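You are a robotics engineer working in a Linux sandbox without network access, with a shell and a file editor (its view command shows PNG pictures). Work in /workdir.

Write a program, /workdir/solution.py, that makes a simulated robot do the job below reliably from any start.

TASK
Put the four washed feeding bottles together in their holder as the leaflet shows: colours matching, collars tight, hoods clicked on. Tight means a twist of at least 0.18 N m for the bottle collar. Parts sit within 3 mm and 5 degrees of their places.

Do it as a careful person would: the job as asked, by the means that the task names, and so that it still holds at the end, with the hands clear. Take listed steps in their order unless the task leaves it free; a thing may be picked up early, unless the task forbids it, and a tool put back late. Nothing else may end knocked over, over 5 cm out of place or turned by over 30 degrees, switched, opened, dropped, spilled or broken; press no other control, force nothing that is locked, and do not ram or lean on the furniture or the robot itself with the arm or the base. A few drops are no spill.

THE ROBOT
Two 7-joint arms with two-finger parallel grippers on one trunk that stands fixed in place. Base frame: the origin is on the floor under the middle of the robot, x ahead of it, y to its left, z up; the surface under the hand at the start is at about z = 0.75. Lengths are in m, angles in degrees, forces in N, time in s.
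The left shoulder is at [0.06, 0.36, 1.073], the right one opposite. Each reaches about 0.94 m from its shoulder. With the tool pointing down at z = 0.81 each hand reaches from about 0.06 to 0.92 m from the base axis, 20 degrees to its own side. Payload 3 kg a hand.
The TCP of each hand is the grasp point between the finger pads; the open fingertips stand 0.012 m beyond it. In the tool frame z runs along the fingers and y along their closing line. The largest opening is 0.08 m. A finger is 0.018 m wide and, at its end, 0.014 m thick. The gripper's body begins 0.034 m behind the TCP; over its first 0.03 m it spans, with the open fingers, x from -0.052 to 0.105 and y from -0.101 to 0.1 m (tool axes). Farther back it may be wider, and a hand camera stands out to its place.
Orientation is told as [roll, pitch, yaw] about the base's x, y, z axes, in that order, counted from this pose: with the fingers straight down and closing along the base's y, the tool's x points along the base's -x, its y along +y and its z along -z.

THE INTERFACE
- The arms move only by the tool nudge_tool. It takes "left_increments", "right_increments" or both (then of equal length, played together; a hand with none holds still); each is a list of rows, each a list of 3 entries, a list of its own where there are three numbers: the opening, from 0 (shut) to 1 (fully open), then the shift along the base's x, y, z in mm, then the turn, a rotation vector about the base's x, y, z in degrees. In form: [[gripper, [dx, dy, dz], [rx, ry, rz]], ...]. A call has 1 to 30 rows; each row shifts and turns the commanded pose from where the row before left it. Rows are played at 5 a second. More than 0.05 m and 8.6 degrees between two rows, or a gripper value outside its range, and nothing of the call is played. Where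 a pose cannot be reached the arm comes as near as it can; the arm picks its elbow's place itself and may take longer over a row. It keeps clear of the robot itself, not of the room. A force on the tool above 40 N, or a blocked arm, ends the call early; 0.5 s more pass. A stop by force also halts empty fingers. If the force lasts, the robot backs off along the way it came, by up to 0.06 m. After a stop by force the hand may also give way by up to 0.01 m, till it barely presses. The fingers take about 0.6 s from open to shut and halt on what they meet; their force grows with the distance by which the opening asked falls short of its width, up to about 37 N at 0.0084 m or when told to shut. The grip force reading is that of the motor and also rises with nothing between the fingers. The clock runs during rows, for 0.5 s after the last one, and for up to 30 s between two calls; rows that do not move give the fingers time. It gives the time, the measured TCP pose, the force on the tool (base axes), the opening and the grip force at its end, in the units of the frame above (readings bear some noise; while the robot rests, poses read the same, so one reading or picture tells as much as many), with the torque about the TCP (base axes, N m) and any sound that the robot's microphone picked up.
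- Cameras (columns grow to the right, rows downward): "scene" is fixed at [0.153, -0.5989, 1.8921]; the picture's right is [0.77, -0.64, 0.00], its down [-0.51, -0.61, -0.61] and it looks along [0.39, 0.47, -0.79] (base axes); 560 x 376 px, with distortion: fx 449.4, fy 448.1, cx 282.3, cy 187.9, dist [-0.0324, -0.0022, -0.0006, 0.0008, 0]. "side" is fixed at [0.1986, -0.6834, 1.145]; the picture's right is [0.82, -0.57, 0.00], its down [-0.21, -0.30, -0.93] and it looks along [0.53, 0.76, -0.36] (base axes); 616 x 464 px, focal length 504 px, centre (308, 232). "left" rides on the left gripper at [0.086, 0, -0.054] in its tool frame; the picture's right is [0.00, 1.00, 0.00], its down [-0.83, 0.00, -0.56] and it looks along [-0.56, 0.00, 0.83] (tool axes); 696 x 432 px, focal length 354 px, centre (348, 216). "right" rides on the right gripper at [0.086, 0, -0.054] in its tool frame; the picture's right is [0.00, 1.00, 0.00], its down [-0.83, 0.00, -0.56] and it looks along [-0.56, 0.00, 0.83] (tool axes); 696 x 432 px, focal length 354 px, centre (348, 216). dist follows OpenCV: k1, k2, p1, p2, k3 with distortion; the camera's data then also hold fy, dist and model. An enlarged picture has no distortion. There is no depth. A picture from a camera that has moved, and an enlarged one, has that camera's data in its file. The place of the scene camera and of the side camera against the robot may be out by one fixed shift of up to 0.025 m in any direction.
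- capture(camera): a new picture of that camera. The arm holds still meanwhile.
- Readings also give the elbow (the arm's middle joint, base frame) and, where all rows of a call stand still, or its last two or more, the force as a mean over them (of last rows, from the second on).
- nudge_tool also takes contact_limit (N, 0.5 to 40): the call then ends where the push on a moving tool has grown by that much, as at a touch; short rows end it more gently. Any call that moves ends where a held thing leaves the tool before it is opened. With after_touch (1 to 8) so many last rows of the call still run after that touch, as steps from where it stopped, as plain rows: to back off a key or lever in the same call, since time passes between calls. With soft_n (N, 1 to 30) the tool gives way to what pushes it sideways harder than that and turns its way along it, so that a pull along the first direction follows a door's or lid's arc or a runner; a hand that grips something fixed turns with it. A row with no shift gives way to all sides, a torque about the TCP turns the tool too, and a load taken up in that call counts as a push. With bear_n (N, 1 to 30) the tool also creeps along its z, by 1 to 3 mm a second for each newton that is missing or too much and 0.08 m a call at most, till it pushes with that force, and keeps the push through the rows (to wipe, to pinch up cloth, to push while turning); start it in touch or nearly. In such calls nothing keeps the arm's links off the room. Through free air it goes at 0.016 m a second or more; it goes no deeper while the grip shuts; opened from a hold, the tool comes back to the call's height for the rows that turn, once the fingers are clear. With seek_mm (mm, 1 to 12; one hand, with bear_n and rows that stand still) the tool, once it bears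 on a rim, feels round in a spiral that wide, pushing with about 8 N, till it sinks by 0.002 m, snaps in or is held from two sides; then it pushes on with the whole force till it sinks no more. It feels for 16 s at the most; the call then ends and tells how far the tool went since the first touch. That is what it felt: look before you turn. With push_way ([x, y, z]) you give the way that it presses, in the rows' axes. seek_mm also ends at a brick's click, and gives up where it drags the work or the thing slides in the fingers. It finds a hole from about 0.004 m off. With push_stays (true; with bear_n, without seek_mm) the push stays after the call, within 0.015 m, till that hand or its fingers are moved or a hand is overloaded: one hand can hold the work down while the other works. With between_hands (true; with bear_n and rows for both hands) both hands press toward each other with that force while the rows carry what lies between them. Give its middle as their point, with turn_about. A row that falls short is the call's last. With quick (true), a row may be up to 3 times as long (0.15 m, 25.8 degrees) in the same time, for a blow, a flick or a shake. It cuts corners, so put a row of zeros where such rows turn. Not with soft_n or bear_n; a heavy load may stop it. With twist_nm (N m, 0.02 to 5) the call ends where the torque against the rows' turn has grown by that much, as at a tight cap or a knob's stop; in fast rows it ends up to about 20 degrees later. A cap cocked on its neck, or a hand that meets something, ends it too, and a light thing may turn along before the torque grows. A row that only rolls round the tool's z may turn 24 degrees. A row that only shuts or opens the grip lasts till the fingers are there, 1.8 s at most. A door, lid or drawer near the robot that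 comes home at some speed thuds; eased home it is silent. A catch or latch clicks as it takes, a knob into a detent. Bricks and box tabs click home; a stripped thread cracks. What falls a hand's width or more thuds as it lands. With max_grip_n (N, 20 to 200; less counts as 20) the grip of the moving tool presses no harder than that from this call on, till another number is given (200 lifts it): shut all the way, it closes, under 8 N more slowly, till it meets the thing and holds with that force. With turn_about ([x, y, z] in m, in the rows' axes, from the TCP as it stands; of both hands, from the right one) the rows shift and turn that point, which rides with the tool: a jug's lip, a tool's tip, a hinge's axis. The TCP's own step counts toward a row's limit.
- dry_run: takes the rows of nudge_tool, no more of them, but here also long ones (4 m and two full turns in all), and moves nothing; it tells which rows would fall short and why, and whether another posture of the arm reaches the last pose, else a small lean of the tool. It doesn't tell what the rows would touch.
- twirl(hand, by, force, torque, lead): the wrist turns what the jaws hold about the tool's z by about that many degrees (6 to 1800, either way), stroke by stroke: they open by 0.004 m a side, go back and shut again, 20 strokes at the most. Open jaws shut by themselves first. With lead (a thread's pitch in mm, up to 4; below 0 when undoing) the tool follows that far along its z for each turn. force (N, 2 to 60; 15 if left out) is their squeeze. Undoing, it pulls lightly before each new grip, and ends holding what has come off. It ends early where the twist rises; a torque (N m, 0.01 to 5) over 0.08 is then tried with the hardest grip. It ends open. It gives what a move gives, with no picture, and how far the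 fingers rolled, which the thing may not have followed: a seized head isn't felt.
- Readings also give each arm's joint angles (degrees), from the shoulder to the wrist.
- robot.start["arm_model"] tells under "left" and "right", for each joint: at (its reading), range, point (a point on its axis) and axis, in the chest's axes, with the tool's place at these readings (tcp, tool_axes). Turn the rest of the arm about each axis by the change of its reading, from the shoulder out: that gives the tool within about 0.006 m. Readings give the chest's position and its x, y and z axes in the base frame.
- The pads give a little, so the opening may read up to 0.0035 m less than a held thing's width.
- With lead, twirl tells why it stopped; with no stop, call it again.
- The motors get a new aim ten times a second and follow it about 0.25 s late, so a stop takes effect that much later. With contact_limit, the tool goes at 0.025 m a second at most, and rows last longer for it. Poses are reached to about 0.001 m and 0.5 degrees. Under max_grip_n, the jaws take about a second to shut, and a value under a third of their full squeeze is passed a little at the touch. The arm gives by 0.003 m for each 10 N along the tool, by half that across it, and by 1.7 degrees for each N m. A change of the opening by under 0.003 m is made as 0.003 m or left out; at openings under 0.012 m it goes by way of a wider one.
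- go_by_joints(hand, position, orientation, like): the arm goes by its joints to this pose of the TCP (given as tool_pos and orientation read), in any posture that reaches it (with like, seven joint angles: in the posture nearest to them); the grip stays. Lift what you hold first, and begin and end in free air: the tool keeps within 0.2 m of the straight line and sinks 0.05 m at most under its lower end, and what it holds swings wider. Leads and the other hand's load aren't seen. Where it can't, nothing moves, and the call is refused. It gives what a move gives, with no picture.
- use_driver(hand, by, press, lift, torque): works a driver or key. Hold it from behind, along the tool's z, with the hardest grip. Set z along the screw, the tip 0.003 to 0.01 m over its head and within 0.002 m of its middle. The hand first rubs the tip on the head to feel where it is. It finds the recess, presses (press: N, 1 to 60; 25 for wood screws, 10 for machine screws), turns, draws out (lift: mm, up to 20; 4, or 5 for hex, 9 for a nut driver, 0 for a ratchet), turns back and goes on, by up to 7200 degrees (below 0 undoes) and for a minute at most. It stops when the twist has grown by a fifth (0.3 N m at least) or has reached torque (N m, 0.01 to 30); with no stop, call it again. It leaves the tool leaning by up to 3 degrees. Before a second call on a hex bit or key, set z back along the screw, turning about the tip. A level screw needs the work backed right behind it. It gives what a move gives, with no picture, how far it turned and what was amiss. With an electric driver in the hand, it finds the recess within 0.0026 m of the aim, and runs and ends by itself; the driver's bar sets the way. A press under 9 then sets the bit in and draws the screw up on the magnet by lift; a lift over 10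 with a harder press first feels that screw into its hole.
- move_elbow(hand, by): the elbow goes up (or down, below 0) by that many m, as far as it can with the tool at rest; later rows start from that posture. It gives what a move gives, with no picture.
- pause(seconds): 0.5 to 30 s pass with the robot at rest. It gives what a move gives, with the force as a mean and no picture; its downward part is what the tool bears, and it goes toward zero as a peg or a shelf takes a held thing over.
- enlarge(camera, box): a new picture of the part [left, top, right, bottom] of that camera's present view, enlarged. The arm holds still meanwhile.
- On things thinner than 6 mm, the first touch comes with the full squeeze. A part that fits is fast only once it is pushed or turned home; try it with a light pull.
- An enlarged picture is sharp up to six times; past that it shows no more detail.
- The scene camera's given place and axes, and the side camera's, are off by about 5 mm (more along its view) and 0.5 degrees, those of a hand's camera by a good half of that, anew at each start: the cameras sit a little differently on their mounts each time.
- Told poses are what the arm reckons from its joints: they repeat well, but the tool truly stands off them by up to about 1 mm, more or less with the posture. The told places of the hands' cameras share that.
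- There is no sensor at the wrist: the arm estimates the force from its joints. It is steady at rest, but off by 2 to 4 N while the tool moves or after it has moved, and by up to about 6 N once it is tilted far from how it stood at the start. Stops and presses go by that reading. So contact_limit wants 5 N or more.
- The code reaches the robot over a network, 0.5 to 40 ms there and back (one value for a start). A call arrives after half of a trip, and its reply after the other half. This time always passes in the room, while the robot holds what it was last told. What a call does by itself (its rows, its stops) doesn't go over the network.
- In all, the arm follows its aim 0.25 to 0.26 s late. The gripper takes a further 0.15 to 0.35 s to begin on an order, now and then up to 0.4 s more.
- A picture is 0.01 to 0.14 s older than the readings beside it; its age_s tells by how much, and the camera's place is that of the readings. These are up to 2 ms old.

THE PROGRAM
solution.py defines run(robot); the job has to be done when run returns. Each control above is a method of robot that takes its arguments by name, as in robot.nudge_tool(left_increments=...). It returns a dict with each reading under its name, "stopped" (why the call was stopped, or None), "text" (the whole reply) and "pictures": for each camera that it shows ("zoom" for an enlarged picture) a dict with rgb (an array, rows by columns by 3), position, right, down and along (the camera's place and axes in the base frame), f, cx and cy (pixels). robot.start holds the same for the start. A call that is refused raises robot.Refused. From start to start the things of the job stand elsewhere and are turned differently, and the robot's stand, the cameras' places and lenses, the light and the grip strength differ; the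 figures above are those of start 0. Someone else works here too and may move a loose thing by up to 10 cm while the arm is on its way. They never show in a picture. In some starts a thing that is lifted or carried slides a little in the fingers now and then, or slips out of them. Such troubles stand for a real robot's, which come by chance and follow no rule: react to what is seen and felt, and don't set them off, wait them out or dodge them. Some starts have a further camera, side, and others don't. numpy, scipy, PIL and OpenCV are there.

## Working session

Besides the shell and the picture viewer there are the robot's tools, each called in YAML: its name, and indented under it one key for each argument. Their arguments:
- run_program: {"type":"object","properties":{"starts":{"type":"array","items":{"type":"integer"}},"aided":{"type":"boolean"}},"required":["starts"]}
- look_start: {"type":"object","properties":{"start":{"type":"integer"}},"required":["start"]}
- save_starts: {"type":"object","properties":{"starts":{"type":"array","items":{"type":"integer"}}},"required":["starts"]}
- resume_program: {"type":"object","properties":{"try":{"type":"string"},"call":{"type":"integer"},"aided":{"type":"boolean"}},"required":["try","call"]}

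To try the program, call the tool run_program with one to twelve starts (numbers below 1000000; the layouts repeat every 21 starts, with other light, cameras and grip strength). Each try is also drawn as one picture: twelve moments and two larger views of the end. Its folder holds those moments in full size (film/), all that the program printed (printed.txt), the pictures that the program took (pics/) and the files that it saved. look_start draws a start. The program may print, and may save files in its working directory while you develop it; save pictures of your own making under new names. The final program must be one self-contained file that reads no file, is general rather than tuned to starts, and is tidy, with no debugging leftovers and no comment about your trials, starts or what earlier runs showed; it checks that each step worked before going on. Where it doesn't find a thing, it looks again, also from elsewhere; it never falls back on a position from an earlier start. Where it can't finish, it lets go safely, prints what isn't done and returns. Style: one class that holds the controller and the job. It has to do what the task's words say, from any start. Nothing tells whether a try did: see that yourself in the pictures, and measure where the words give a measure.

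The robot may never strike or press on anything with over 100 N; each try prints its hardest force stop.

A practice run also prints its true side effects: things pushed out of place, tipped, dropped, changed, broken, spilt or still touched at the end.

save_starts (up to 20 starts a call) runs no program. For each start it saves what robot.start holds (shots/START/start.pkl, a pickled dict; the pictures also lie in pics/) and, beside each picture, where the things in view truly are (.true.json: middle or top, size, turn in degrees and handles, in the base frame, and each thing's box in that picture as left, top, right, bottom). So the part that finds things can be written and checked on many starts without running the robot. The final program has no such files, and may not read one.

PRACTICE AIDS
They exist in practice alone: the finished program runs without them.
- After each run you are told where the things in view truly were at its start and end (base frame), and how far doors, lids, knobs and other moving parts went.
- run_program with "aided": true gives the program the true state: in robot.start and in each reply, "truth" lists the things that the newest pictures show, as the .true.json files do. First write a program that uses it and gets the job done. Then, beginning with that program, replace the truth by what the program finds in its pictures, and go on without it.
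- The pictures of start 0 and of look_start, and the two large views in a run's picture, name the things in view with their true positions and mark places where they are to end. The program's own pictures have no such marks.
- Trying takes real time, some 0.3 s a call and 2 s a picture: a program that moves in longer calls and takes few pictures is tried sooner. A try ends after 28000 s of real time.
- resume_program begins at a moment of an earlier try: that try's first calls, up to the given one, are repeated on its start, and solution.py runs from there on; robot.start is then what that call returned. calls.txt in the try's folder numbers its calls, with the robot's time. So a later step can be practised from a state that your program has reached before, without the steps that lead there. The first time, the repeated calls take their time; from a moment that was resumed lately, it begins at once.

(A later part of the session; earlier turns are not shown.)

```bash
cd /workdir; sed -n 1,370p src/d_job.py
```

```text
PARK = np.array([.35, .39, 1.15])           # where the left hand waits, the right one opposite
# Camera places of the survey, counted from the holder's middle: ahead, to the hand's side, tool yaw and pitch.
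TOUR = [(-.14, .16, 0, 22), (-.14, .38, 0, 22), (.03, .28, 90, 22), (.19, .38, 180, 30), (.17, .14, 180, 30)]
STILL = [0, 0, 0], [0, 0, 0]
SETBACKS = 12                               # so many things may go wrong before the job is given up


class BottleAssembly:
    """Puts the feeding bottles together. A step that fails raises RuntimeError; the table is then surveyed anew."""

    def __init__(self, robot):
        self.robot, self.state = robot, robot.start
        self.arms = {hand: make_arm(robot.start, hand) for hand in SIDE}
        self.lenses = {hand: Record(gain=np.ones(3), shift=np.zeros(3), twist=np.zeros(3)) for hand in SIDE}
        self.asked = {hand: robot.start[hand + '_gripper_width'] for hand in SIDE}
        self.held = dict.fromkeys(SIDE)     # a part with its place in the tool frame
        self.level = set()                  # hands in the posture for holding a bottle from the side
        self.mounted = {colour: [] for colour in COLOURS}
        self.screwed, self.tight = set(), set()
        self.stacks, self.loose, self.fixtures, self.blocks, self.floor = {}, [], [], [], None
        self.holes, self.failed, self.heard, self.tours = [], [], '', 0

    # ---- moving

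    def call(self, control, **arguments):
        self.state = getattr(self.robot, control)(**arguments)
        self.heard += str(self.state.get('heard') or '')
        return self.state['stopped']

    def pose(self, hand):
        R = Rotation.from_euler('xyz', self.state[hand + '_orientation'], degrees=True).as_matrix() @ DOWNWARD
        return np.array(self.state[hand + '_tool_pos']), R

    def rows(self, hand, steps):
        opening = float(np.clip(self.asked[hand] / .08, 0, 1))
        return {hand + '_increments': [[opening, [*map(float, shift)], [*map(float, twist)]] for shift, twist in steps]}

    def play(self, hand, steps, **options):
        """Play steps of a shift (mm) and a turn (degrees); gives the reason if they were stopped."""
        for first in range(0, len(steps), 30):
            stopped = self.call('nudge_tool', **self.rows(hand, steps[first:first + 30]), **options)
            if stopped:
                return stopped

    def steps(self, hand, poses, length, angle=8):
        """Steps of at most this length and angle that lead the hand from pose to pose, with a halt at each."""
        steps = []
        for start, end in zip([self.pose(hand), *poses], poses):
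            p, R = glide(self.arms[hand], start, end, 100)
            count = 99 * max(np.linalg.norm(p[1:] - p[:-1], axis=1).max() / length, angle_between(R[1:], R[:-1]).max() / angle)
            p, R = glide(self.arms[hand], start, end, int(count) + 2)
            steps += [*zip(np.diff(p, axis=0) / MM, np.degrees(rotvec(R[1:] @ R[:-1].swapaxes(1, 2)))), STILL]
        return steps

    def reaches(self, hand, poses):
        return 'every row is in reach' in self.robot.dry_run(**self.rows(hand, self.steps(hand, poses, .2, 30)))['text']

    def move(self, hand, *poses, length=.04, **options):
        """Go straight from pose to pose; tells whether the last was reached without touching anything."""
        for _ in range(3):
            stopped = self.play(hand, self.steps(hand, poses, length), **options)
            if not (stopped and 'left the tool' in stopped and self.held[hand]):
                break
            self.check_held(hand, self.look(hand))
            poses = poses[-1:] if len(poses) == 1 else self.route(hand, *poses[-1])
        if stopped and not options:
            raise RuntimeError(f'the {hand} hand was {stopped}')
        return not stopped

    def settle(self, hand, p, R):
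        """Take out what is left between a pose and the hand, unless the arm can't get there."""
        self.move(hand, (p, R))
        now = self.pose(hand)
        if np.linalg.norm(now[0] - p) > 3 * MM or angle_between(now[1], R) > 2:
            self.failed.append((hand, p, R))
            raise RuntimeError(f'the {hand} hand does not reach {p.round(3)}')

    def route(self, hand, p, R):
        """Poses that lead up, across and down to a pose, as low as things allow."""
        start, balls = self.pose(hand), hand_balls(self.asked[hand] if not self.held[hand] else .05, self.held[hand])
        for height in [*np.arange(min(start[0][2], p[2]), 1.14, .02), 1.05]:
            corners = [(at_height(place[:2], max(place[2], height)), axes) for place, axes in (start, (p, R))]
            centres = placed(balls, *glide(self.arms[hand], *corners, 40))
            if clearance(centres, balls[:, 3], self.things()).min() > .02 and centres[..., 2].min() > MAT + .03:
                break
        return corners + [(p, R)]

    def travel(self, hand, p, R):
        self.move(hand, *self.route(hand, p, R))
        self.settle(hand, p, R)

    def rise(self, hand, by):
        p, R = self.pose(hand)
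        self.move(hand, (p + by * UP, R), length=.02)

    def grip(self, hand, opening):
        """Ask for an opening and wait for it; gives the width that the fingers have then."""
        self.asked[hand] = opening
        self.play(hand, [STILL] * 3)
        return self.state[hand + '_gripper_width']

    def change_posture(self, hand, p, R, seed=None):
        joints = np.degrees(inverse(self.arms[hand], p[None], R[None], seed)[0][0])
        orientation = Rotation.from_matrix(R @ DOWNWARD).as_euler('xyz', degrees=True)
        if self.call('go_by_joints', hand=hand, position=p.tolist(), orientation=orientation.tolist(), like=joints.tolist()):
            raise RuntimeError(f'the {hand} arm was {self.state["stopped"]}')

    def twisted(self, hand):
        """Whether the upper arm has rolled so far that the elbow may swing out."""
        return abs(self.state[hand + '_joint angles'][2]) > 35

    def park(self, hand):
        """Take the hand out of the way, with the arm in its plain posture."""
        p, R, now = PARK * [1, SIDE[hand], 1], tool_axes(0), self.pose(hand)
        high = at_height(now[0][:2], max(now[0][2], 1.07))
        self.asked[hand] = .08 if not self.held[hand] else self.asked[hand]
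        if hand in self.level or self.twisted(hand):
            self.move(hand, (high, now[1]), (high - .06 * now[1][:, 2] * [1, 1, 0] * (hand in self.level), now[1]))
            self.change_posture(hand, p, R)
            self.level.discard(hand)
        elif np.linalg.norm(now[0] - p) > .01:
            self.move(hand, (high, now[1]), (p, R))

    def give_turn(self, hand):
        """Leave the table to this hand."""
        self.park(OTHER[hand])
        if hand in self.level or self.twisted(hand):
            self.park(hand)

    # ---- seeing

    def look(self, hand):
        self.play(hand, [STILL])
        picture = self.robot.capture(camera=hand)['pictures'][hand]
        return make_view(picture, self.lenses[hand], self.pose(hand), self.state[hand + '_gripper_width'])

    def view_from(self, hand, eye, yaw, pitch):
        """Take a picture with the camera at this place, or as near to it as the arm reaches."""
        arm, R = self.arms[hand], tool_axes(yaw, pitch)
        places = eye - R @ CAMERA - np.outer(np.arange(0, .3, .02), heading(bearing(arm, eye)))
        reached = inverse(arm, places, np.tile(R, (len(places), 1, 1)))[1]
        self.move(hand, (places[reached.argmax()], R))
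        return self.look(hand)

    def rings(self):
        return [stack[0] for stack in self.stacks.values()]

    def centre(self):
        return np.mean([ring.p for ring in self.rings()], 0)

    def things(self):
        return self.loose + self.fixtures + sum(self.stacks.values(), []) + ([holder_base(self.rings())] if self.stacks else [])

    def locate_holder(self, views):
        """Find the rings, or the bottles that stand in them; tells whether that worked."""
        masks, area = [view.clear for view in views], (self.centre(), .25) if self.stacks else ((.65, .03), (.3, .4))
        row = row_of_rings([search('bottle' if self.mounted[colour] else 'ring', colour, views, masks, *area) for colour in COLOURS])
        if row is not None:
            self.stacks = {colour: stack_up(make_part('ring', colour, foot), self.mounted[colour])
                           for colour, foot in zip(COLOURS, row)}
        return row is not None

    def find_holder(self):
        views = []
        self.park('right')
        self.park('left')
        for x, y in (.5, .05), (.6, -.05), (.6, .2), (.42, 0):
            views.append(self.view_from('left', np.array([x, y, 1.2]), 0, 12))
            self.calibrate(views)
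            if self.locate_holder(views):
                return
        raise RuntimeError('the holder is not to be seen')

    def calibrate(self, views):
        """Set the colour balance and the rough place of the camera that took these views."""
        views[0].lens.gain, views[0].lens.shift = balance(views), pad_shift(views)
        for view in views:
            develop(view)

    def tour(self):
        """Pictures of the table from both hands, each time from somewhat different places."""
        views, random = [], np.random.default_rng(self.tours)
        for hand in sorted(SIDE, key=lambda hand: -self.pose(hand)[0][0]):
            self.give_turn(hand)
            self.rise(hand, max(1.05 - self.pose(hand)[0][2], 0))
            for ahead, aside, yaw, pitch in TOUR:
                eye = at_height(self.centre()[:2] + [ahead, aside * SIDE[hand]], 1.12)
                eye += random.uniform([-.05, -.06, 0], [.02, .07, .08]) * (self.tours > 0)
                views.append(self.view_from(hand, eye, -SIDE[hand] * yaw, pitch))
            if not self.tours:
                self.calibrate(views[-len(TOUR):])
        self.tours += 1
        return views

    def wanted(self):
        """Kind and colour of each part that is neither mounted nor known to lie on the table."""
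        wanted = [(kind, TINTS.get(kind, colour)) for kind in ('bottle', 'collar', 'hood', 'teat', 'tube')
                  for colour in COLOURS if kind not in self.mounted[colour]]
        for part in self.loose:
            wanted.remove((part.kind, part.colour))
        return wanted

    def locate_parts(self, views, kinds, thorough):
        """Search the table and the tops of the bottles for wanted parts. Of rival sightings the clearest counts."""
        known, wanted, found = self.things(), self.wanted(), []
        masks = [unexplained(view, known) for view in views]
        for kind, colour in sorted({pair for pair in wanted if pair[0] in kinds}):
            tilts = TILTS[kind] if thorough or kind == 'tube' else [0]
            found += search(kind, colour, views, masks, self.centre() + [.02, 0, 0], (.32, .57), tilts,
                            wanted.count((kind, colour)) + 1, known)
            perches = [self.seat(kind, place).p for place in self.places_for(kind, colour) if self.tours > 1]
            perches += [at_height(block.p[:2], BLOCK_TOP - .06) for block in self.blocks if kind == 'tube']
            found += search_perched(kind, colour, views, [view.clear for view in views], perches)
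        found = [part for part in found if part.score > .45]
        for part in found:
            fit([[part]], views, known, 4 * MM, (9, 9, 9, 20, 20, 20))
        for part in sorted(found, key=lambda part: -part.quality * part.score):
            if (part.kind, part.colour) in self.wanted() and not any(overlap(part, other) for other in self.loose):
                if part.quality < .5:
                    refine(part, views, self.things(), 4 * MM, (9, 9, 9, 20, 20, 20))
                if part.quality > (.27 if thorough else .38):
                    self.loose.append(part)

    def locate_fixtures(self, views):
        """The leaflet, the drying blocks, and bounds for the hands on both sides of the table."""
        centre = self.centre()
        walls = [make_box(centre + [0, side * .72, .5], np.eye(3), (1, .1, .5)) for side in (1, -1)]
        self.fixtures = [find_leaflet(views, centre), *walls]
        self.holes += find_holes(views, [unexplained(view, self.things()) for view in views], centre, (.3, .5))
        standing = [part.p[:2] for part in self.loose if part.kind == 'tube' and part.a[2] > .95]
        self.blocks = row_of_blocks(self.holes + standing)
        self.fixtures += self.blocks

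    def survey(self):
        """Look over the whole table and work out where everything is."""
        def holder_shows():
            parts = sum(self.stacks.values(), [])
            fit([parts], views, self.things(), 8 * MM, (9, 9, .02, .02, .02, 4), lenses=lenses)
            return max(part.quality for part in parts) > .3

        if not self.stacks:
            self.find_holder()
        views, lenses = self.tour(), list(self.lenses.values())
        if not (holder_shows() or self.locate_holder(views) and holder_shows()):
            self.stacks = {}
            raise RuntimeError('the holder is not where it was')
        self.loose = [part for part in self.loose if showing(part, views, self.things()) > .5]
        fit([[part] for part in self.loose], views, self.things(), 0, (3, 3, 1, 2, 2, 2), lenses=lenses)
        self.loose = [part for part in self.loose if part.quality > .35]
        for kinds, thorough in (['bottle'], False), (STEPS, False), (STEPS, True):
            self.locate_fixtures(views)
            self.locate_parts(views, kinds, thorough)
            fit([[part] for part in self.loose + self.rings()], views, self.things(), 0, (3, 3, 1, 2, 2, 2), lenses=lenses)
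        self.locate_fixtures(views)
        self.floor = map_floor(views, [unexplained(view, self.things()) for view in views], self.centre())
        self.square_rings()
        for part in self.loose:
            for colour in self.places_for(part.kind, part.colour):
                if self.sits_right(part, colour) and part.kind != 'hood':
                    self.count_in(part, colour)

    def square_rings(self):
        """Set the rings upright on the plate again, in one evenly spaced row."""
        centre, way = self.centre(), unit((self.rings()[-1].p - self.rings()[0].p) * [1, 1, 0])
        for k, ring in enumerate(self.rings()):
            ring.p, ring.a = at_height((centre + (k - 1.5) * RING_PITCH * way)[:2], PLATE), UP

    def follow_holder(self, views, reach, around=()):
        """Fit the holder as a whole, with what stands in it; tells whether it shows there."""
        parts, trials = sum(self.stacks.values(), []), []
        for coarse, doubt in (0, 1), (reach, 9):
            trial = [make_part(part.kind, part.colour, part.p, part.a) for part in parts]
            fit([trial], views, [*self.loose, *self.fixtures, *around], coarse, (doubt, doubt, .02, .02, .02, doubt / 2))
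            trials.append((sum(part.quality for part in trial) * (1 if coarse else 1.1), trial))
        for part, fitted in zip(parts, max(trials, key=lambda trial: trial[0])[1]):
            vars(part).update(vars(fitted))
        return max(part.quality for part in parts) > .3

    def follow_stack(self, colour, view, around=()):
        """Fit the holder, then one bottle in its ring with all that is mounted on it."""
        if not self.follow_holder([view], 3 * MM, around):
            raise RuntimeError('the holder is not where it was')
        ring, *parts = self.stacks[colour]
        if parts:
            fit([parts], [view], self.things() + list(around), 0, (2, 2, .02, .02, .02, .02))
        return (parts or [ring])[0].p

    def check_held(self, hand, view):
        """Measure how the part sits in the hand; gives it in the base frame."""
        (p, R), hold = view.tool, self.held[hand]
        part = fit_held(hold, view)
        unfelt = self.state[hand + '_grasp_force'] < 2 and part.quality < .45
        if abs(view.opening - hold.grip.width) > 5.5 * MM or unfelt:
            self.held[hand] = None
            raise RuntimeError(f'the {hold.kind} is not in the {hand} hand')
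        if part.quality > .25:
            hold.p, hold.a = (part.p - p) @ R, part.a @ R
        return make_part(hold.kind, hold.colour, p + R @ hold.p, R @ hold.a)

    # ---- planning

    def options(self, hand, holds, goal, R=DOWNWARD):
        """Tool poses at which the holds meet the goal, and their costs."""
        own = [goal] + [part for stack in self.stacks.values() for part in stack
                        if np.linalg.norm((stack[0].p - goal.p)[:2]) < .02]
        others = [thing for thing in self.things() if all(thing is not part for part in own)]
        p, R, cost = approaches(self.arms[hand], holds, goal, others, own, self.floor, R)
        for failed_hand, place, axes in self.failed:
            near = np.linalg.norm((p - place)[..., :2], axis=2) < .02
            cost += 4 * (failed_hand == hand) * near * (np.sum(R * axes, (2, 3)) > 1 + 2 * np.cos(np.radians(40)))
        return p, R, cost

    def hold_costs(self, goal):
        """For each hand and each way to hold the part: what it costs to be at the goal."""
        return np.array([self.options(hand, HOLDS[goal.kind], goal)[2].min(1) for hand in SIDE])

    def seat(self, kind, colour):
        """The part as it is to be let go on a bottle or in its ring."""
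        foot = self.stacks[colour][kind != 'bottle'].p
        return make_part(kind, TINTS.get(kind, colour), at_height(foot[:2], PLATE + SEATS[kind] + THREAD * (kind == 'collar')))

    def places_for(self, kind, colour):
        """The colours of the places that are ready for such a part."""
        return [place for place in COLOURS if len(self.mounted[place]) == STEPS.index(kind) and TINTS.get(kind, place) == colour]

    def sits_right(self, part, colour):
        return np.linalg.norm(part.p - self.seat(part.kind, colour).p) < 4 * MM and tilt_of(part.a) < 6

    def count_in(self, part, colour):
        """Note that a loose part has become mounted."""
        self.loose = [other for other in self.loose if other is not part]
        self.stacks[colour].append(self.seat(part.kind, colour))
        self.mounted[colour].append(part.kind)

    def resting_place(self, part, first, last=0., avoid=()):
        """A place on the table that the part can be moved to and on from, with the costs of that first move.
        first and last are the hold costs where it is and where it has to go."""
        things = [thing for thing in self.things() if thing is not part] + list(avoid)
        shape, best = SHAPES[part.kind], (np.inf, None, None)
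        for spot in free_spots(self.floor, things, np.array([.5, self.centre()[1], TABLE]), np.hypot(shape.radius, shape.height / 2)):
            toward = bearing(self.arms['left' if spot[1] > self.centre()[1] - .05 else 'right'], spot) + np.pi
            rests = [(LYING[part.kind], toward + angle) for angle in (0, .9, -.9)]
            for tilt, angle in rests if part.kind == 'tube' else [(0, 0)] + rests * int(part.a[2] < .5):
                rest = resting(part, spot, tilt, angle)
                there = self.hold_costs(rest)
                total = np.min(first + there) + np.min(there + last) + 3 * (tilt > 0)
                if total < best[0]:
                    best = total, rest, first + there
            if best[0] < 15:
                break
        if best[1] is None:
            raise RuntimeError(f'there is no way to move the {part.colour} {part.kind}')
        return best[1:]

    # ---- handling

    def hover(self, hand, hold, goal, lift, look):
        """Bring the hand over the best pose for the goal, look, and follow until it is there; gives that pose.
        look takes a view and gives the goal as it is then known."""
        for attempt in range(4):
            now = self.pose(hand)
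            p, R, cost = (column[0] for column in self.options(hand, [hold], goal, now[1]))
            cost += angle_between(R, now[1]) / 200 + .7 * attempt * (np.arange(len(R)) > 0)
            for best in np.argsort(cost)[:np.sum(cost < np.inf)]:
                if attempt and angle_between(R[best], now[1]) < 6 and np.linalg.norm(p[best] + lift * UP - now[0]) < .012:
                    return p[best], R[best]
                if self.reaches(hand, self.route(hand, p[best] + lift * UP, R[best]) + [(p[best], R[best])]):
                    break
                self.failed.append((hand, p[best], R[best]))
            else:
```

```bash
cd /workdir; sed -n 370,720p src/d_job.py
```

```text
            else:
                self.failed.append((hand, *now))
                raise RuntimeError(f'the {hand} hand has no room at the {goal.colour} {goal.kind}')
            self.travel(hand, p[best] + lift * UP, R[best])
            goal = look(self.look(hand))
        raise RuntimeError(f'the {goal.colour} {goal.kind} does not keep its place')

    def descend(self, hand, p, R):
        """Go down gently to a pose; gives how far above it the hand touched something."""
        self.move(hand, (p, R), length=3 * MM, contact_limit=7)
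        return self.pose(hand)[0][2] - p[2]

    def close_on(self, hand, hold, part):
        """Look closely at a part, come down on it and grip it."""
        def look(view):
            refine(part, [view], self.things(), 5 * MM, (6, 6, .7, 5, 5, 5))
            if part.quality < .25:
                self.failed.append((hand, *view.tool))
                raise RuntimeError(f'the {part.colour} {part.kind} is not where it was')
            return part

        self.give_turn(hand)
        self.asked[hand] = .08
        p, R = self.hover(hand, hold, part, HOVER, look)
        self.asked[hand] = hold.grip.clear
        self.move(hand, (p + HOVER * UP, R))
        self.move(hand, (p + .03 * UP, R), length=.01, contact_limit=8)
        self.settle(hand, p + .03 * UP, R)
        if self.descend(hand, p, R) > 2.5 * MM or abs(self.grip(hand, hold.grip.ask) - hold.grip.width) > 5.5 * MM:
            self.failed.append((hand, p, R))
            self.let_go(hand, hold.grip.clear)
            raise RuntimeError(f'the {hand} hand missed the {part.colour} {part.kind}')

    def let_go(self, hand, opening):
        self.held[hand] = None
        self.grip(hand, opening)
        self.rise(hand, HOVER)
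        self.grip(hand, .08)

    def take(self, part, costs):
        """Pick a part up by the cheapest hand and hold; gives that hand."""
        row, column = np.unravel_index(costs.argmin(), costs.shape)
        hand, hold = list(SIDE)[row], HOLDS[part.kind][column]
        self.close_on(hand, hold, part)
        p, R = self.pose(hand)
        a = unit(part.a @ R * [1, 0, 1])
        self.held[hand] = Record(kind=part.kind, colour=part.colour, grip=hold.grip, a=a, p=(part.p - p) @ R * [1, 0, 1],
                                 origin=(p, R))
        self.loose = [other for other in self.loose if other is not part]
        self.rise(hand, HOVER)
        self.check_held(hand, self.look(hand))
        return hand

    def set_down(self, hand, rest):
        """Put the held part on the table."""
        def look(view):
            self.check_held(hand, view)
            return rest

        grip = self.held[hand].grip
        p, R = self.hover(hand, self.held[hand], rest, .03, look)
        self.settle(hand, p + .02 * UP, R)
        self.descend(hand, p, R)
        self.loose.append(rest)
        self.let_go(hand, grip.clear)

    def insert(self, hand, colour):
        """Put the held part in its place on a bottle or in its ring, and check that it sits there."""
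        def look(view):
            self.follow_stack(colour, view, [self.check_held(hand, view)])
            return self.seat(kind, colour)

        kind, grip = self.held[hand].kind, self.held[hand].grip
        top = max(part.p[2] + SHAPES[part.kind].height for part in self.stacks[colour])
        lift = top - self.seat(kind, colour).p[2] + .015
        for _ in range(3):
            p, R = self.hover(hand, self.held[hand], self.seat(kind, colour), lift, look)
            for _ in range(2):
                self.settle(hand, p + (lift - .008) * UP, R)
            if self.lower_in(hand, p, R):
                break
            self.rise(hand, p[2] + lift - self.pose(hand)[0][2])
        else:
            self.failed.append((hand, p, R))
            raise RuntimeError(f'the {kind} does not go onto the {colour} place')
        clicked = kind != 'hood' or self.press_home(hand)
        part = self.seat(kind, colour)
        self.loose.append(part)
        self.let_go(hand, grip.clear)
        self.check_seated(hand, part, colour)
        if not clicked:
            raise RuntimeError(f'the {colour} hood did not click')
        self.count_in(part, colour)

    def lower_in(self, hand, p, R):
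        """Lower the held part into its place; tells whether it may be let go."""
        hold = self.held[hand]
        if hold.kind == 'teat':             # a squeezed teat is too narrow for the tube's knob, so the grip is eased
            if self.descend(hand, p + .011 * UP, R) > 3 * MM:
                return False
            self.held[hand] = None
            self.grip(hand, hold.grip.width + MM)
            self.descend(hand, p, R)
            return True
        if 4 * MM < self.descend(hand, p, R) < .025 and hold.kind != 'tube':
            self.play(hand, [STILL] * 5, bear_n=8, seek_mm=3, push_way=[0, 0, -1])
        return self.pose(hand)[0][2] - p[2] < 4 * MM

    def check_seated(self, hand, part, colour):
        view = self.look(hand)
        self.follow_stack(colour, view)
        refine(part, [view], self.things(), 3 * MM, (2, 2, 2, 4, 4, 4))
        if part.quality < .2 or not self.sits_right(part, colour):
            raise RuntimeError(f'the {part.kind} does not sit right on the {colour} place')

    def press_home(self, hand):
        """Push the held hood down till it clicks; tells whether it did."""
        self.heard = ''
        self.grip(hand, 0)
        for force in 22, 26, 30:
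            if 'snap' not in self.heard:
                self.play(hand, [STILL] * 10, bear_n=force, push_way=[0, 0, -1])
        self.play(hand, [STILL] * 8, bear_n=1, push_way=[0, 0, -1])
        return 'snap' in self.heard

    def mount(self, kind):
        """Bring the easiest part of this kind to its place, or else one to where it can be taken better."""
        seats = [(colour, self.hold_costs(self.seat(kind, colour))) for colour in COLOURS if kind not in self.mounted[colour]]
        parts = [(part, self.hold_costs(part)) for part in self.loose if part.kind == kind]
        plans = [[(np.min(first + last), np.min(first), part, colour, first, last)
                  for (part, first), (colour, last) in zip(parts, order)] for order in permutations(seats)
                 if all(part.colour == TINTS.get(kind, colour) for (part, _), (colour, _) in zip(parts, order))]
        if not parts:
            raise RuntimeError(f'a {kind} is not to be seen')
        plan = min(plans, key=lambda plan: sum(min(job[0], 30) for job in plan))
        cost, _, part, colour, first, last = min(plan, key=lambda job: job[:2])
        if cost < np.inf:
            self.insert(self.take(part, first + last), colour)
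        else:
            self.shift(part, last)

    def shift(self, part, last=0., avoid=()):
        """Move a part to a better place on the table."""
        rest, costs = self.resting_place(part, self.hold_costs(part), last, avoid)
        self.set_down(self.take(part, costs), rest)

    # ---- the collars

    def make_room(self):
        """Slide the empty holder a little if both hands could not otherwise work on each bottle."""
        move = holder_shift(self.arms, self.rings(), self.loose, self.fixtures, self.floor)
        if move is None or not np.any(move):
            return
        ring, centre, (shift, twist) = self.rings()[1], self.centre(), move
        costs = self.hold_costs(ring)
        row, column = np.unravel_index(costs.argmin(), costs.shape)
        hand, hold = list(SIDE)[row], HOLDS['ring'][column]
        self.close_on(hand, hold, ring)
        p, R = self.pose(hand)
        self.move(hand, (centre + shift + turn(twist) @ (p - centre), turn(twist) @ R), length=3 * MM, contact_limit=8)
        twist = rotvec(self.pose(hand)[1] @ R.T) * UP
        shift_parts(self.rings(), (self.pose(hand)[0] - p) * [1, 1, 0], twist, p)
        self.square_rings()
        self.let_go(hand, hold.grip.clear)
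        if not self.follow_holder([self.look(hand)], 4 * MM):
            raise RuntimeError('the holder did not follow the hand')

    def over_collar(self, hand, colour, R):
        """Look at a bottle from above and put the open fingers round its collar; gives the place of the TCP."""
        self.asked[hand] = .08
        self.travel(hand, at_height(self.stacks[colour][1].p[:2], PLATE + COLLAR_GRIP + HOVER), R)
        p = at_height(self.follow_stack(colour, self.look(hand))[:2], PLATE + COLLAR_GRIP)
        self.asked[hand] = GRIPS['collar'][0].clear
        for _ in range(2):
            self.settle(hand, p + .035 * UP, R)
        if self.descend(hand, p, R) > 3 * MM:
            self.rise(hand, HOVER)
            raise RuntimeError(f'something is in the way at the {colour} collar')
        return p

    def run_down(self, colour):
        """Screw a collar down its thread, till it goes no lower and the bottle turns with it."""
        foot, grip = self.stacks[colour][1].p, GRIPS['collar'][0]
        hand = min(SIDE, key=lambda hand: np.linalg.norm(foot - self.arms[hand].point[1]))
        R = tool_axes(np.degrees(bearing(self.arms[hand], foot) + SIDE[hand] * self.arms[hand].limits[6].mean()) + 127)
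        self.give_turn(hand)
        p = self.over_collar(hand, colour, R) + MM * UP
        for stroke in range(6):
            self.move(hand, (p, R))
            self.grip(hand, 0)
            self.play(hand, [STILL] * 4, bear_n=6)
            high = self.pose(hand)[0][2]
            self.play(hand, [([0, 0, 0], [0, 0, -8.4])] * 30, bear_n=6)
            sunk, p = high - self.pose(hand)[0][2], at_height(self.pose(hand)[0][:2], p[2])
            self.play(hand, [([0, 0, 2], [0, 0, 0])])
            self.grip(hand, grip.clear)
            self.move(hand, (p, self.pose(hand)[1]))
            if stroke > 1 and sunk < 1.2 * MM:
                break
        self.let_go(hand, grip.clear)
        collar = self.stacks[colour][-1]
        collar.p = at_height(collar.p[:2], PLATE + SEATS['collar'])
        self.screwed.add(colour)

    def clear_front(self):
        """Move the parts away that stand where a hand has to go to hold a bottle from the side."""
        plate = holder_base(self.rings())
        front = make_box(plate.p - .17 * plate.axes[0], plate.axes, (.17, .24, .1))
        for part in list(self.loose):
            if gap_to(front, part.p) < .03 and any(
                    stance(self.arms, self.stacks, colour, self.fixtures + [part], self.floor)[0] >
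                    stance(self.arms, self.stacks, colour, self.fixtures, self.floor)[0] + 1
                    for colour in COLOURS if colour not in self.tight):
                self.shift(part, avoid=[front])

    def twist(self, hand):
        """Turn the gripped collar against the other hand till both feel it tight; tells whether they did."""
        def torques():
            return np.array([self.state[hand + '_torque'][2], -self.state[OTHER[hand] + '_torque'][2]])

        before = torques()
        for step in range(1, 13):
            if self.play(hand, [([0, 0, 0], [0, 0, -1])] * 2 + [STILL] * 3):
                return False
            felt = torques() - before
            if step >= 4 and felt.mean() > .5 and felt.min() > .35:
                return True
        return False

    def tighten(self):
        """Tighten the easiest collar that is left, with one hand holding its bottle from the side."""
        stances = {colour: stance(self.arms, self.stacks, colour, self.loose + self.fixtures, self.floor)
                   for colour in COLOURS if colour not in self.tight}
        colour = min(stances, key=lambda colour: stances[colour][0] - 2 * (stances[colour][1] in self.level))
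        _, steady, angle = stances[colour]
        if steady is None:
            raise RuntimeError(f'there is no room to hold the {colour} bottle')
        hand, (p, R) = OTHER[steady], (column[0] for column in side_poses(self.stacks[colour], np.array([angle])))
        if steady not in self.level:
            self.park(hand)
            self.park(steady)
            self.level.add(steady)
            self.change_posture(steady, at_height(p[:2] - .06 * R[:2, 2], 1.07), R, SIDE_POSTURE)
        self.travel(steady, p + .14 * UP, R)
        self.follow_stack(colour, self.look(steady))
        p = side_poses(self.stacks[colour], np.array([angle]))[0][0]
        self.asked[steady] = .066
        self.settle(steady, p + .12 * UP, R)
        self.move(steady, (p, R), length=5 * MM, contact_limit=8)
        gripped = abs(self.pose(steady)[0][2] - p[2]) < 4 * MM and abs(self.grip(steady, 0) - .05) < 5 * MM
        for _ in range(4 if gripped else 0):
            R = tool_axes(angle + 192)
            if self.pose(hand)[0][2] > PLATE + COLLAR_GRIP + .02:
                self.move(hand, (at_height(p[:2], 1.06), R))
                top = self.over_collar(hand, colour, R)
            self.move(hand, (top, R))
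            self.grip(hand, 0)
            tight = self.twist(hand)
            self.grip(hand, GRIPS['collar'][0].clear)
            if tight:
                self.tight.add(colour)
                break
        self.free_hands()
        if colour not in self.tight:
            self.screwed.discard(colour)
            raise RuntimeError(f'the {colour} collar did not get tight')

    def free_hands(self):
        """Open both hands and lift them clear, the one on the collar first."""
        for hand in sorted(SIDE, key=lambda hand: hand in self.level):
            height = self.pose(hand)[0][2]
            if not self.held[hand] and height < .94:
                self.grip(hand, min(self.state[hand + '_gripper_width'] + .012, .08) if self.asked[hand] < .05 else self.asked[hand])
                self.rise(hand, (.95 if hand in self.level else 1.06) - height)

    # ---- the job

    def left_to_do(self):
        """The steps that are not done, in the leaflet's order."""
        steps = []
        for kind in STEPS:
            steps += [(kind, colour) for colour in COLOURS if kind not in self.mounted[colour]]
            if kind == 'collar':
                steps += [('tightening', colour) for colour in COLOURS if colour not in self.tight]
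        return steps

    def next_step(self):
        step = self.left_to_do()[0][0]
        unscrewed = [colour for colour in COLOURS if 'collar' in self.mounted[colour] and colour not in self.screwed]
        if step != 'tightening' or unscrewed:
            for hand in list(self.level):
                self.park(OTHER[hand])
                self.park(hand)
        if unscrewed:
            self.run_down(unscrewed[0])
        elif step == 'tightening':
            if not self.level:
                self.clear_front()
            self.tighten()
        else:
            self.mount(step)

    def put_down(self, hand):
        """Get rid of the held part, on a free place of the table or else where it was taken from."""
        (p, R), hold = self.pose(hand), self.held[hand]
        first, holds = np.full((2, len(HOLDS[hold.kind])), np.inf), HOLDS[hold.kind]
        first[list(SIDE).index(hand), np.argmax([(other.grip is hold.grip) * (2 + other.a @ hold.a) for other in holds])] = 0
        try:
            self.set_down(hand, self.resting_place(make_part(hold.kind, hold.colour, p + R @ hold.p, R @ hold.a), first)[0])
        except RuntimeError:
            if self.held[hand]:
                self.travel(hand, hold.origin[0] + HOVER * UP, hold.origin[1])
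                self.descend(hand, *hold.origin)
                self.let_go(hand, hold.grip.clear)

    def let_go_safely(self):
        """Put down whatever is held, and take the hands out of the way."""
        self.free_hands()
        for hand in SIDE:
            if self.held[hand]:
                self.put_down(hand)
        for hand in sorted(SIDE, key=lambda hand: hand in self.level):
            self.park(hand)

    def run(self):
        for _ in range(SETBACKS):
            try:
                self.let_go_safely()
                self.survey()
                if self.wanted() and self.tours == 1:
                    self.survey()
                if not any(self.mounted.values()):
                    self.make_room()
                while self.left_to_do():
                    self.next_step()
                break
            except (RuntimeError, self.robot.Refused) as trouble:
                print('Setback:', trouble)
        try:
            self.let_go_safely()
        except (RuntimeError, self.robot.Refused) as trouble:
            print('The hands could not be cleared:', trouble)
        left = ', '.join(f'{step} ({colour})' for step, colour in self.left_to_do())
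        print(f'Not done: {left}' if left else 'All four bottles are put together.')


def run(robot):
    BottleAssembly(robot).run()
```

```bash
cd /workdir; cat dev/svall.py dev/sv.py dev/rp.py dev/logging_tail.py dev/ed.py; cat py; cat /tmp/t.py; nproc; free -g
```

```text
from sv import *
import time
KIND={'feeding bottle':'bottle','vent tube':'tube','rubber teat':'teat','bottle collar':'collar','bottle hood':'hood'}
def true_things(layout):
    T=[]
    for f in glob.glob(f'/workdir/shots/{layout}/pics/*.true.json'):
        for t in json.load(open(f))['things']:
            if t['name'] in KIND and not any(np.linalg.norm(np.subtract(u['centre'],t['centre']))<.01 for u in T): T.append(t)
    return T
def check(j):
    out=[]
    for t in true_things(j.layout):
        P=[p for p in j.loose if p.kind==KIND[t['name']]]
        p=min(P,key=lambda p:np.linalg.norm(middle(p)-t['centre']),default=None)
        if p is None or np.linalg.norm(middle(p)-t['centre'])>.004 or abs(tilt_of(p.a)-t['tilt'])>6: out.append(f"MISS {t['name']} {t['centre']} t{t['tilt']} got {p and d(p)}")
    return out
if __name__=='__main__':
    for run in sys.argv[1:]:
        t=time.process_time(); j=Replay(run)
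        try: j.survey()
        except RuntimeError as e: print(run,e); continue
        print(run,'L',j.layout,f'cpu {time.process_time()-t:.0f} blocks',len(j.fixtures)-3,'wanted',j.wanted(),check(j),'weak',[d(p)+f' s{p.score:.2f}' for p in j.loose if p.quality<.42 or p.score<.55],flush=True)
        pickle.dump({k:v for k,v in vars(j).items() if k not in('robot','rec','views')},open(f'/tmp/sv_{run}.pkl','wb'))
"""offline survey replay"""
from rp import *
import re,ast
def recorded(run):
    D=f'/workdir/runs/{run}'
    if os.path.exists(D+'/log.pkl'):
        L=pickle.load(open(D+'/log.pkl','rb')); out=[]
        for l in L:
            if l['tag'].startswith('close'): continue
            h=l['cam']; st=l['state']; out.append((h,l,(np.array(st[h+'_tool_pos']),Rotation.from_euler('xyz',st[h+'_orientation'],degrees=True).as_matrix()@DOWNWARD),st[h+'_gripper_width']))
        return out,truth(L)
    tr={int(l.split()[0]):l for l in open(D+'/trace.txt')}; out=[]
    pics=[f for f in sorted(glob.glob(D+'/pics/*.png'),key=lambda f:int(f.split('/')[-1].split('_')[0])) if not f.split('/')[-1].startswith('000')]
    caps=[int(l.split()[0]) for l in open(D+'/calls.txt') if l.split()[-1]=='capture']
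    for n,f in zip(caps[-len(pics):],pics):
        h=f.split('_')[-1][:-4]
        P=json.load(open(f[:-3]+'json')); P['rgb']=cv2.imread(f)[...,::-1].copy()
        a=re.findall(r'\[[^\]]*\]',tr[n-1]); w=float(tr[n-1].split()[-2])
        out.append((h,P,(np.array(ast.literal_eval(a[0])),Rotation.from_euler('xyz',ast.literal_eval(a[1]),degrees=True).as_matrix()@DOWNWARD),w))
    return out,None
class Replay(BottleAssembly):
    def __init__(s,run):
        s.rec,s.truth=recorded(run); s.run_name=run; s.layout=int(run.split('start')[1])%21
        start=pickle.load(open(f'/workdir/shots/{s.layout}/start.pkl','rb'))
        super().__init__(Record(start=start)); s.k=0
    def park(s,h): pass
    give_turn=park
    def rise(s,*a): pass
    def next_view(s):
        h,P,tool,w=s.rec[s.k]; s.k+=1; v=make_view(P,s.lenses[h],tool,w); v.hand=h; return v
    def view_from(s,*a): return s.next_view()
    def tour(s):
        s.views=V=[s.next_view() for _ in range(min(10,len(s.rec)-s.k))]
        if not s.tours:
            for h in SIDE: s.calibrate([v for v in V if v.hand==h])
        s.tours+=1; return V
def overlay(j,views,name='/tmp/a.png',n=2,scale=1):
    sheet([draw(v,[p for p in j.loose+sum(j.stacks.values(),[])]) for v in views],name,n,scale)
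import sys,os; os.environ['OMP_NUM_THREADS']=os.environ['OPENBLAS_NUM_THREADS']='1'
sys.path.insert(0,'/workdir/dev')
from vt import *
import json,copy
def state(run,call):
    S={}
    for f in sorted(glob.glob(f'/workdir/runs/{run}/state_*.pkl')):
        if int(f[-8:-4])<=call: S.update(pickle.load(open(f,'rb')))
    if 'floor' not in S:
        F=[f for f in sorted(glob.glob(f'/workdir/runs/{run}/floor_*.pkl')) if int(f[-8:-4])<=call]
        S['floor']=pickle.load(open(F[-1],'rb')) if F else pickle.load(open(f"/tmp/scene{105+int(run.split('start')[1])%21}.pkl",'rb'))[3]
    return Record(**S)
def view(run,call,S=None):
    S=S or state(run,call); V=pickle.load(open(f'/workdir/runs/{run}/views.pkl','rb'))
    caps=[int(l.split()[0]) for l in open(f'/workdir/runs/{run}/calls.txt') if l.split()[-1]=='capture']
    pics=[f for f in sorted(glob.glob(f'/workdir/runs/{run}/pics/*.png'),key=lambda f:int(f.split('/')[-1].split('_')[0])) if not f.split('/')[-1].startswith('000')]
    f=pics[caps.index(call)-len(caps)]; P=json.load(open(f[:-3]+'json')); P['rgb']=cv2.imread(f)[...,::-1].copy()
    hand,tool,opening=V[call]; v=make_view(P,S.lenses[hand],tool,opening); v.hand=hand; return v
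def things(S):
    R=[s[0] for s in S.stacks.values()]
    return S.loose+S.fixtures+sum(S.stacks.values(),[])+[holder_base(R)]
def nearest(S,p,kind=None): return min([x for x in S.loose if kind in(None,x.kind)],key=lambda x:np.linalg.norm(x.p[:2]-p[:2]))
def d(p): return f"{p.kind}/{p.colour} {(p.p / MM).round(1)} t{tilt_of(p.a):.1f} q{p.quality:.2f}"
def show(ims,n=2,scale=1): sheet(ims,'/tmp/a.png',n,scale)
exec(compile(open('/workdir/src/d_job.py').read(),'/workdir/src/d_job.py','exec'))
def job(run,call):
    j=BottleAssembly.__new__(BottleAssembly); vars(j).update(vars(state(run,call))); return j


# ================= development logging =================
import pickle, time, traceback, os
np.set_printoptions(precision=4, suppress=True, linewidth=200)
_J = Record(job=None, n=0, calls=0, quiet=0, t0=time.time(), worst={})
import builtins
def print(*a):
    line = ' '.join(map(str, a))
    with open('log.txt', 'a') as f: f.write(line + '\n')
    if line.startswith(('Setback', 'Not done', 'All four', 'The hands', 'Traceback')): builtins.print((_t() + ' ' + line)[:130])
def _t(): return f"[{_J.calls} t{_J.job.state['clock']:.0f}]"
def _d(p): return f"{p.kind}/{p.colour} {(p.p / MM).round(1)} t{tilt_of(p.a):.0f} q{p.quality:.2f}"
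def _draw(v, parts, name):
    im = np.clip(v.rgb * v.lens.gain, 0, 255).astype(np.uint8)
    for p in parts:
        if p.kind == 'box': continue
        P, N, T, s = outline(p, v.eye, max(1.5 * MM, np.linalg.norm(p.p - v.eye) / 70)); k = ~hidden(P, v.eye, [o for o in parts if o is not p and o.kind != 'box'])
        for (x, y), f in zip(project(v, P[k]), s[k]):
            if abs(x) < 3000 and abs(y) < 3000: cv2.circle(im, (int(x * 16), int(y * 16)), 12, (255, 0, 0) if f else (0, 255, 255), -1, cv2.LINE_AA, 4)
    cv2.putText(im, name, (4, 16), 0, .55, (255, 0, 255), 2)
    cv2.imwrite(f'v_{name}.jpg', im[..., ::-1], [cv2.IMWRITE_JPEG_QUALITY, 80])
class _Counted:
    def __init__(s, r): s.r = r; s.start = r.start; s.Refused = r.Refused
    def __getattr__(s, n):
        def f(**k):
            _J.calls += 1; r = getattr(s.r, n)(**k)
            _J.text = r['text']
            if r.get('truth'): _J.truth = r['truth']
            if n not in ('capture', 'dry_run'):
                with open('trace.txt', 'a') as f: f.write(f"{_J.calls} {n} {r['clock']:.1f} " + ' | '.join(' '.join(str(r[h + c]) for c in ('_tool_pos', '_orientation', '_joint angles', '_elbow', '_force', '_torque', '_gripper_width', '_grasp_force')) for h in SIDE if h + '_increments' in k or k.get('hand') == h) + '\n')
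            return r
        return f
def _truth(p):
    T = [t for t in getattr(_J, 'truth', []) if {'bottle': 'feeding', 'ring': 'xx'}.get(p.kind, p.kind) in t['name']]
    if not T: return ''
    t = min(T, key=lambda t: np.linalg.norm(middle(p) - t['centre'])); e = (middle(p) - t['centre']) / MM
    return f" ERR {e.round(1)} tilt {t['tilt']}" if np.linalg.norm(e) < 25 else ''
class Logged(BottleAssembly):
    def __init__(s, robot):
        super().__init__(_Counted(robot)); _J.job = s; s.last = None; s.inhand = []
    def call(s, control, **k):
        st = super().call(control, **k)
        if st or s.state.get('heard'):
            h = k.get('hand') or [h for h in SIDE if h + '_increments' in k][0]
            print(_t(), '   stop', (st or '')[:130].split('; the comm')[0], s.state.get('heard'), s.state[h + '_tool_pos'], 'F', s.state[h + '_force'], 'w', s.state[h + '_gripper_width'])
        return st
    def flush(s):
        if s.last:
            v, name = s.last; s.last = None; _draw(v, s.loose + sum(s.stacks.values(), []) + s.inhand, name); s.inhand = []
    def play(s, hand, steps, **k):
        s.flush(); r = super().play(hand, steps, **k)
        if 'bear_n' in k: print(_t(), '   bear', k, s.state[hand + '_tool_pos'], 'F', s.state[hand + '_force'], 'w', s.state[hand + '_gripper_width'], [l[:200] for l in s.state['text'].split('\n') if not l.startswith(('left', 'right', 'chest', 'clock', 'truth'))] if 'seek_mm' in k else '')
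        return r
    def look(s, hand):
        v = super().look(hand); v.n = _J.calls; v.hand = hand; s.last = v, f'{_J.calls:04d}'
        _J.views[v.n] = (hand, v.tool, v.opening); return v
    def tour(s):
        s.views = super().tour(); return s.views
    def survey(s):
        t = time.process_time(); super().survey()
        print(_t(), 'SURVEY', s.centre(), len(s.fixtures) - 3, 'blocks; wanted', s.wanted(), f'cpu {time.process_time() - t:.0f}', [(l.shift / MM).round(1) for l in s.lenses.values()])
        print('   weak:', [_d(p) + f' s{getattr(p, "score", 0):.2f}' for p in s.loose if p.quality < .35 or getattr(p, 'score', 1) < .65])
        for v in s.views: _draw(v, s.loose + sum(s.stacks.values(), []), f'{v.n:04d}')
        s.last = None; s.dump()
    def dump(s):
        pickle.dump({k: v for k, v in vars(s).items() if k not in ('robot', 'state', 'views', 'last', 'inhand', 'floor') and not callable(v)}, open(f'state_{_J.calls:04d}.pkl', 'wb'))
        if _J.floor is not s.floor: pickle.dump(s.floor, open(f'floor_{_J.calls:04d}.pkl', 'wb')); _J.floor = s.floor
        pickle.dump(_J.views, open('views.pkl', 'wb'))
    def next_step(s):
        s.flush(); s.dump(); print(_t(), 'STEP', s.left_to_do()[0][0], f'wall {time.time() - _J.t0:.0f} cpu {time.process_time():.0f}')
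        try: super().next_step()
        except Exception: s.flush(); s.dump(); print(_t(), 'FAILED'); raise
    def close_on(s, hand, hold, part):
        was = middle(part); print(_t(), ' take', hand, _d(part), f'slant {np.degrees(np.arctan2(hold.a[0], -hold.a[2])):.0f} w{hold.grip.width}')
        try: super().close_on(hand, hold, part)
        finally: print(_t(), '   seen', _d(part), 'moved', ((middle(part) - was) / MM).round(1), _truth(part), 'tool', s.state[hand + '_orientation'], 'w', s.state[hand + '_gripper_width'], s.state[hand + '_grasp_force'])
    def check_held(s, hand, view):
        h = s.held[hand]; p, a = h.p, h.a; global fit_held; keep = fit_held; got = []
        def spy(*k): got.append(keep(*k)); s.inhand = [got[0]]; return got[0]
        fit_held = spy
        try: part = super().check_held(hand, view)
        except RuntimeError: print(_t(), '   lost', _d(got[0]), view.opening, s.state[hand + '_grasp_force']); raise
        finally: fit_held = keep
        part.quality = got[0].quality
        print(_t(), f'   held d{((h.p - p) / MM).round(1)} da{np.degrees(np.cross(a, h.a)).round(1)} q{part.quality:.2f} w{view.opening} f{s.state[hand + "_grasp_force"]}', _truth(part)); return part
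    def follow_stack(s, colour, view, around=()):
        k = s.stacks[colour]; was = k[len(k) > 1].p; p = super().follow_stack(colour, view, around)
        print(_t(), f'   stack {colour} {(p / MM).round(1)} d{((p - was) / MM).round(1)} off-ring {((p - k[0].p) / MM).round(1)[:2]} q', [round(float(x.quality), 2) for x in k], _truth(k[len(k) > 1])); return p
    def descend(s, hand, p, R):
        r = super().descend(hand, p, R); print(_t(), f'   down {((s.pose(hand)[0] - p) / MM).round(1)} F', s.state[hand + '_force'], f'tilt {tilt_of(-R[:, 2]):.0f}'); return r
    def check_seated(s, hand, part, colour):
        try: super().check_seated(hand, part, colour)
        finally: print(_t(), '   seated', _d(part), 'off', ((part.p - s.seat(part.kind, colour).p) / MM).round(1), _truth(part))
    def settle(s, hand, p, R):
        try: super().settle(hand, p, R)
        except RuntimeError: print(_t(), '   SHORT', p, Rotation.from_matrix(R @ DOWNWARD).as_euler('xyz', degrees=True).round(), s.state[hand + '_tool_pos'], s.state[hand + '_orientation'], s.state[hand + '_joint angles']); raise
    def reaches(s, hand, poses):
        r = super().reaches(hand, poses)
        if not r: print(_t(), '   DRY', hand, poses[-1][0], Rotation.from_matrix(poses[-1][1] @ DOWNWARD).as_euler('xyz', degrees=True).round(), _J.text[:260])
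        return r
    def change_posture(s, hand, *a):
        was = s.state[hand + '_joint angles']; super().change_posture(hand, *a); print(_t(), '   posture', hand, was, s.state[hand + '_joint angles'])
    def set_down(s, hand, rest):
        print(_t(), ' set down', _d(rest)); super().set_down(hand, rest)
    def make_room(s):
        c = s.centre(); super().make_room(); print(_t(), 'ROOM', ((s.centre() - c) / MM).round(1), [round(float(stance(s.arms, {k: stack_up(v[0], ('bottle', 'teat')) for k, v in s.stacks.items()}, c, s.fixtures, s.floor)[0]), 1) for c in COLOURS])
    def twist(s, hand):
        log, play = [], s.play
        def spy(*a, **k):
            r = play(*a, **k); log.append((s.state[hand + '_torque'][2], s.state[OTHER[hand] + '_torque'][2])); return r
        log.append((s.state[hand + '_torque'][2], s.state[OTHER[hand] + '_torque'][2])); s.play = spy
        try: r = super().twist(hand)
        finally: del s.play
        print(_t(), '   twist', hand, r, log, 'F', s.state[hand + '_force'], s.state[OTHER[hand] + '_force'], s.state[OTHER[hand] + '_joint angles']); return r
def run(robot):
    _J.views = {}; _J.floor = None
    job = Logged(robot)
    if os.path.exists('/workdir/dev/SURVEY_ONLY'):
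        job.let_go_safely(); job.survey()
        if job.wanted(): job.survey()
        pickle.dump(getattr(_J, 'truth', None), open('truth.pkl', 'wb')); print(_t(), 'END', f'wall {time.time() - _J.t0:.0f} cpu {time.process_time():.0f}'); return
    if RESUME:
        import glob
        for f in sorted(glob.glob(f'/workdir/runs/{RESUME[0]}/state_*.pkl')):
            if int(f[-8:-4]) <= RESUME[1]: vars(job).update(pickle.load(open(f, 'rb')))
        floors = [f for f in sorted(glob.glob(f'/workdir/runs/{RESUME[0]}/floor_*.pkl')) if int(f[-8:-4]) <= RESUME[1]]
        job.floor = pickle.load(open(floors[-1], 'rb')) if floors else pickle.load(open('/tmp/scene105.pkl', 'rb'))[3]
        _J.calls = RESUME[1]
        for k, n in enumerate(('let_go_safely', 'survey')):
            def once(k=k, n=n): delattr(job, n)
            setattr(job, n, once)
    try: job.run()
    except Exception: print(traceback.format_exc())
    job.flush(); job.dump(); print(_t(), 'END', f'wall {time.time() - _J.t0:.0f} cpu {time.process_time():.0f}')
def ed(f,*pairs):
    p=f if f.startswith('/') else f'/workdir/src/{f}.py'; s=open(p).read()
    for a,b in zip(pairs[::2],pairs[1::2]):
        assert s.count(a)==1,(s.count(a),a); s=s.replace(a,b)
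    open(p,'w').write(s)
def between(f,a,b,new):
    p=f if f.startswith('/') else f'/workdir/src/{f}.py'; s=open(p).read(); assert s.count(a)==1,(s.count(a),a)
    i=s.index(a); j=s.index(b,i+len(a)) if b else len(s); open(p,'w').write(s[:i]+new+s[j:])
#!/bin/bash
export OMP_NUM_THREADS=1 OPENBLAS_NUM_THREADS=1 PYTHONPATH=$PYTHONPATH:/workdir/dev
rm -f /tmp/a.png; exec python3 "$@"
from sv import *
def crops(run,p,size=60,up=3):
    j=Replay(run); S=pickle.load(open(f'/tmp/sv_{run}.pkl','rb')); j.lenses=S['lenses']; ims=[]; V=[j.next_view() for _ in range(11)][1:]
    for v in V:
        x,y=project(v,np.array(p)).astype(int)
        if 0<x<696 and 0<y<432:
            im=cv2.copyMakeBorder(np.clip(v.rgb*v.lens.gain,0,255).astype(np.uint8),size,size,size,size,0)[y:y+2*size,x:x+2*size]; ims.append(cv2.resize(im,None,fx=up,fy=up,interpolation=cv2.INTER_CUBIC))
    return ims,V,Record(**S)
if __name__=='__main__':
    A=[]
    for run,p,part in ('031_start227',(.722,.315,.83),make_part('tube','white',(.722,.315,.766))),('031_start227',(.7414,-.3733,.773),make_part('hood','blue',(.7414,-.3733,.7502))),('031_start228',(.573,-.375,.769),make_part('teat','amber',(.573,-.375,.7505))):
        ims,V,S=crops(run,p,50,3); A+=(ims+[ims[0]*0]*5)[:5]
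        print([round(float(showing(part,[v],things(S))),2) for v in V], showing(part,V,things(S))); fit([[part]],V,things(S),.003); print(d(part),showing(part,V,things(S)))
    sheet(A,'/tmp/a.png',5,1)
2
               total        used        free      shared  buff/cache   available
Mem:               3           0           2           0           0           3
Swap:              0           0           0
```

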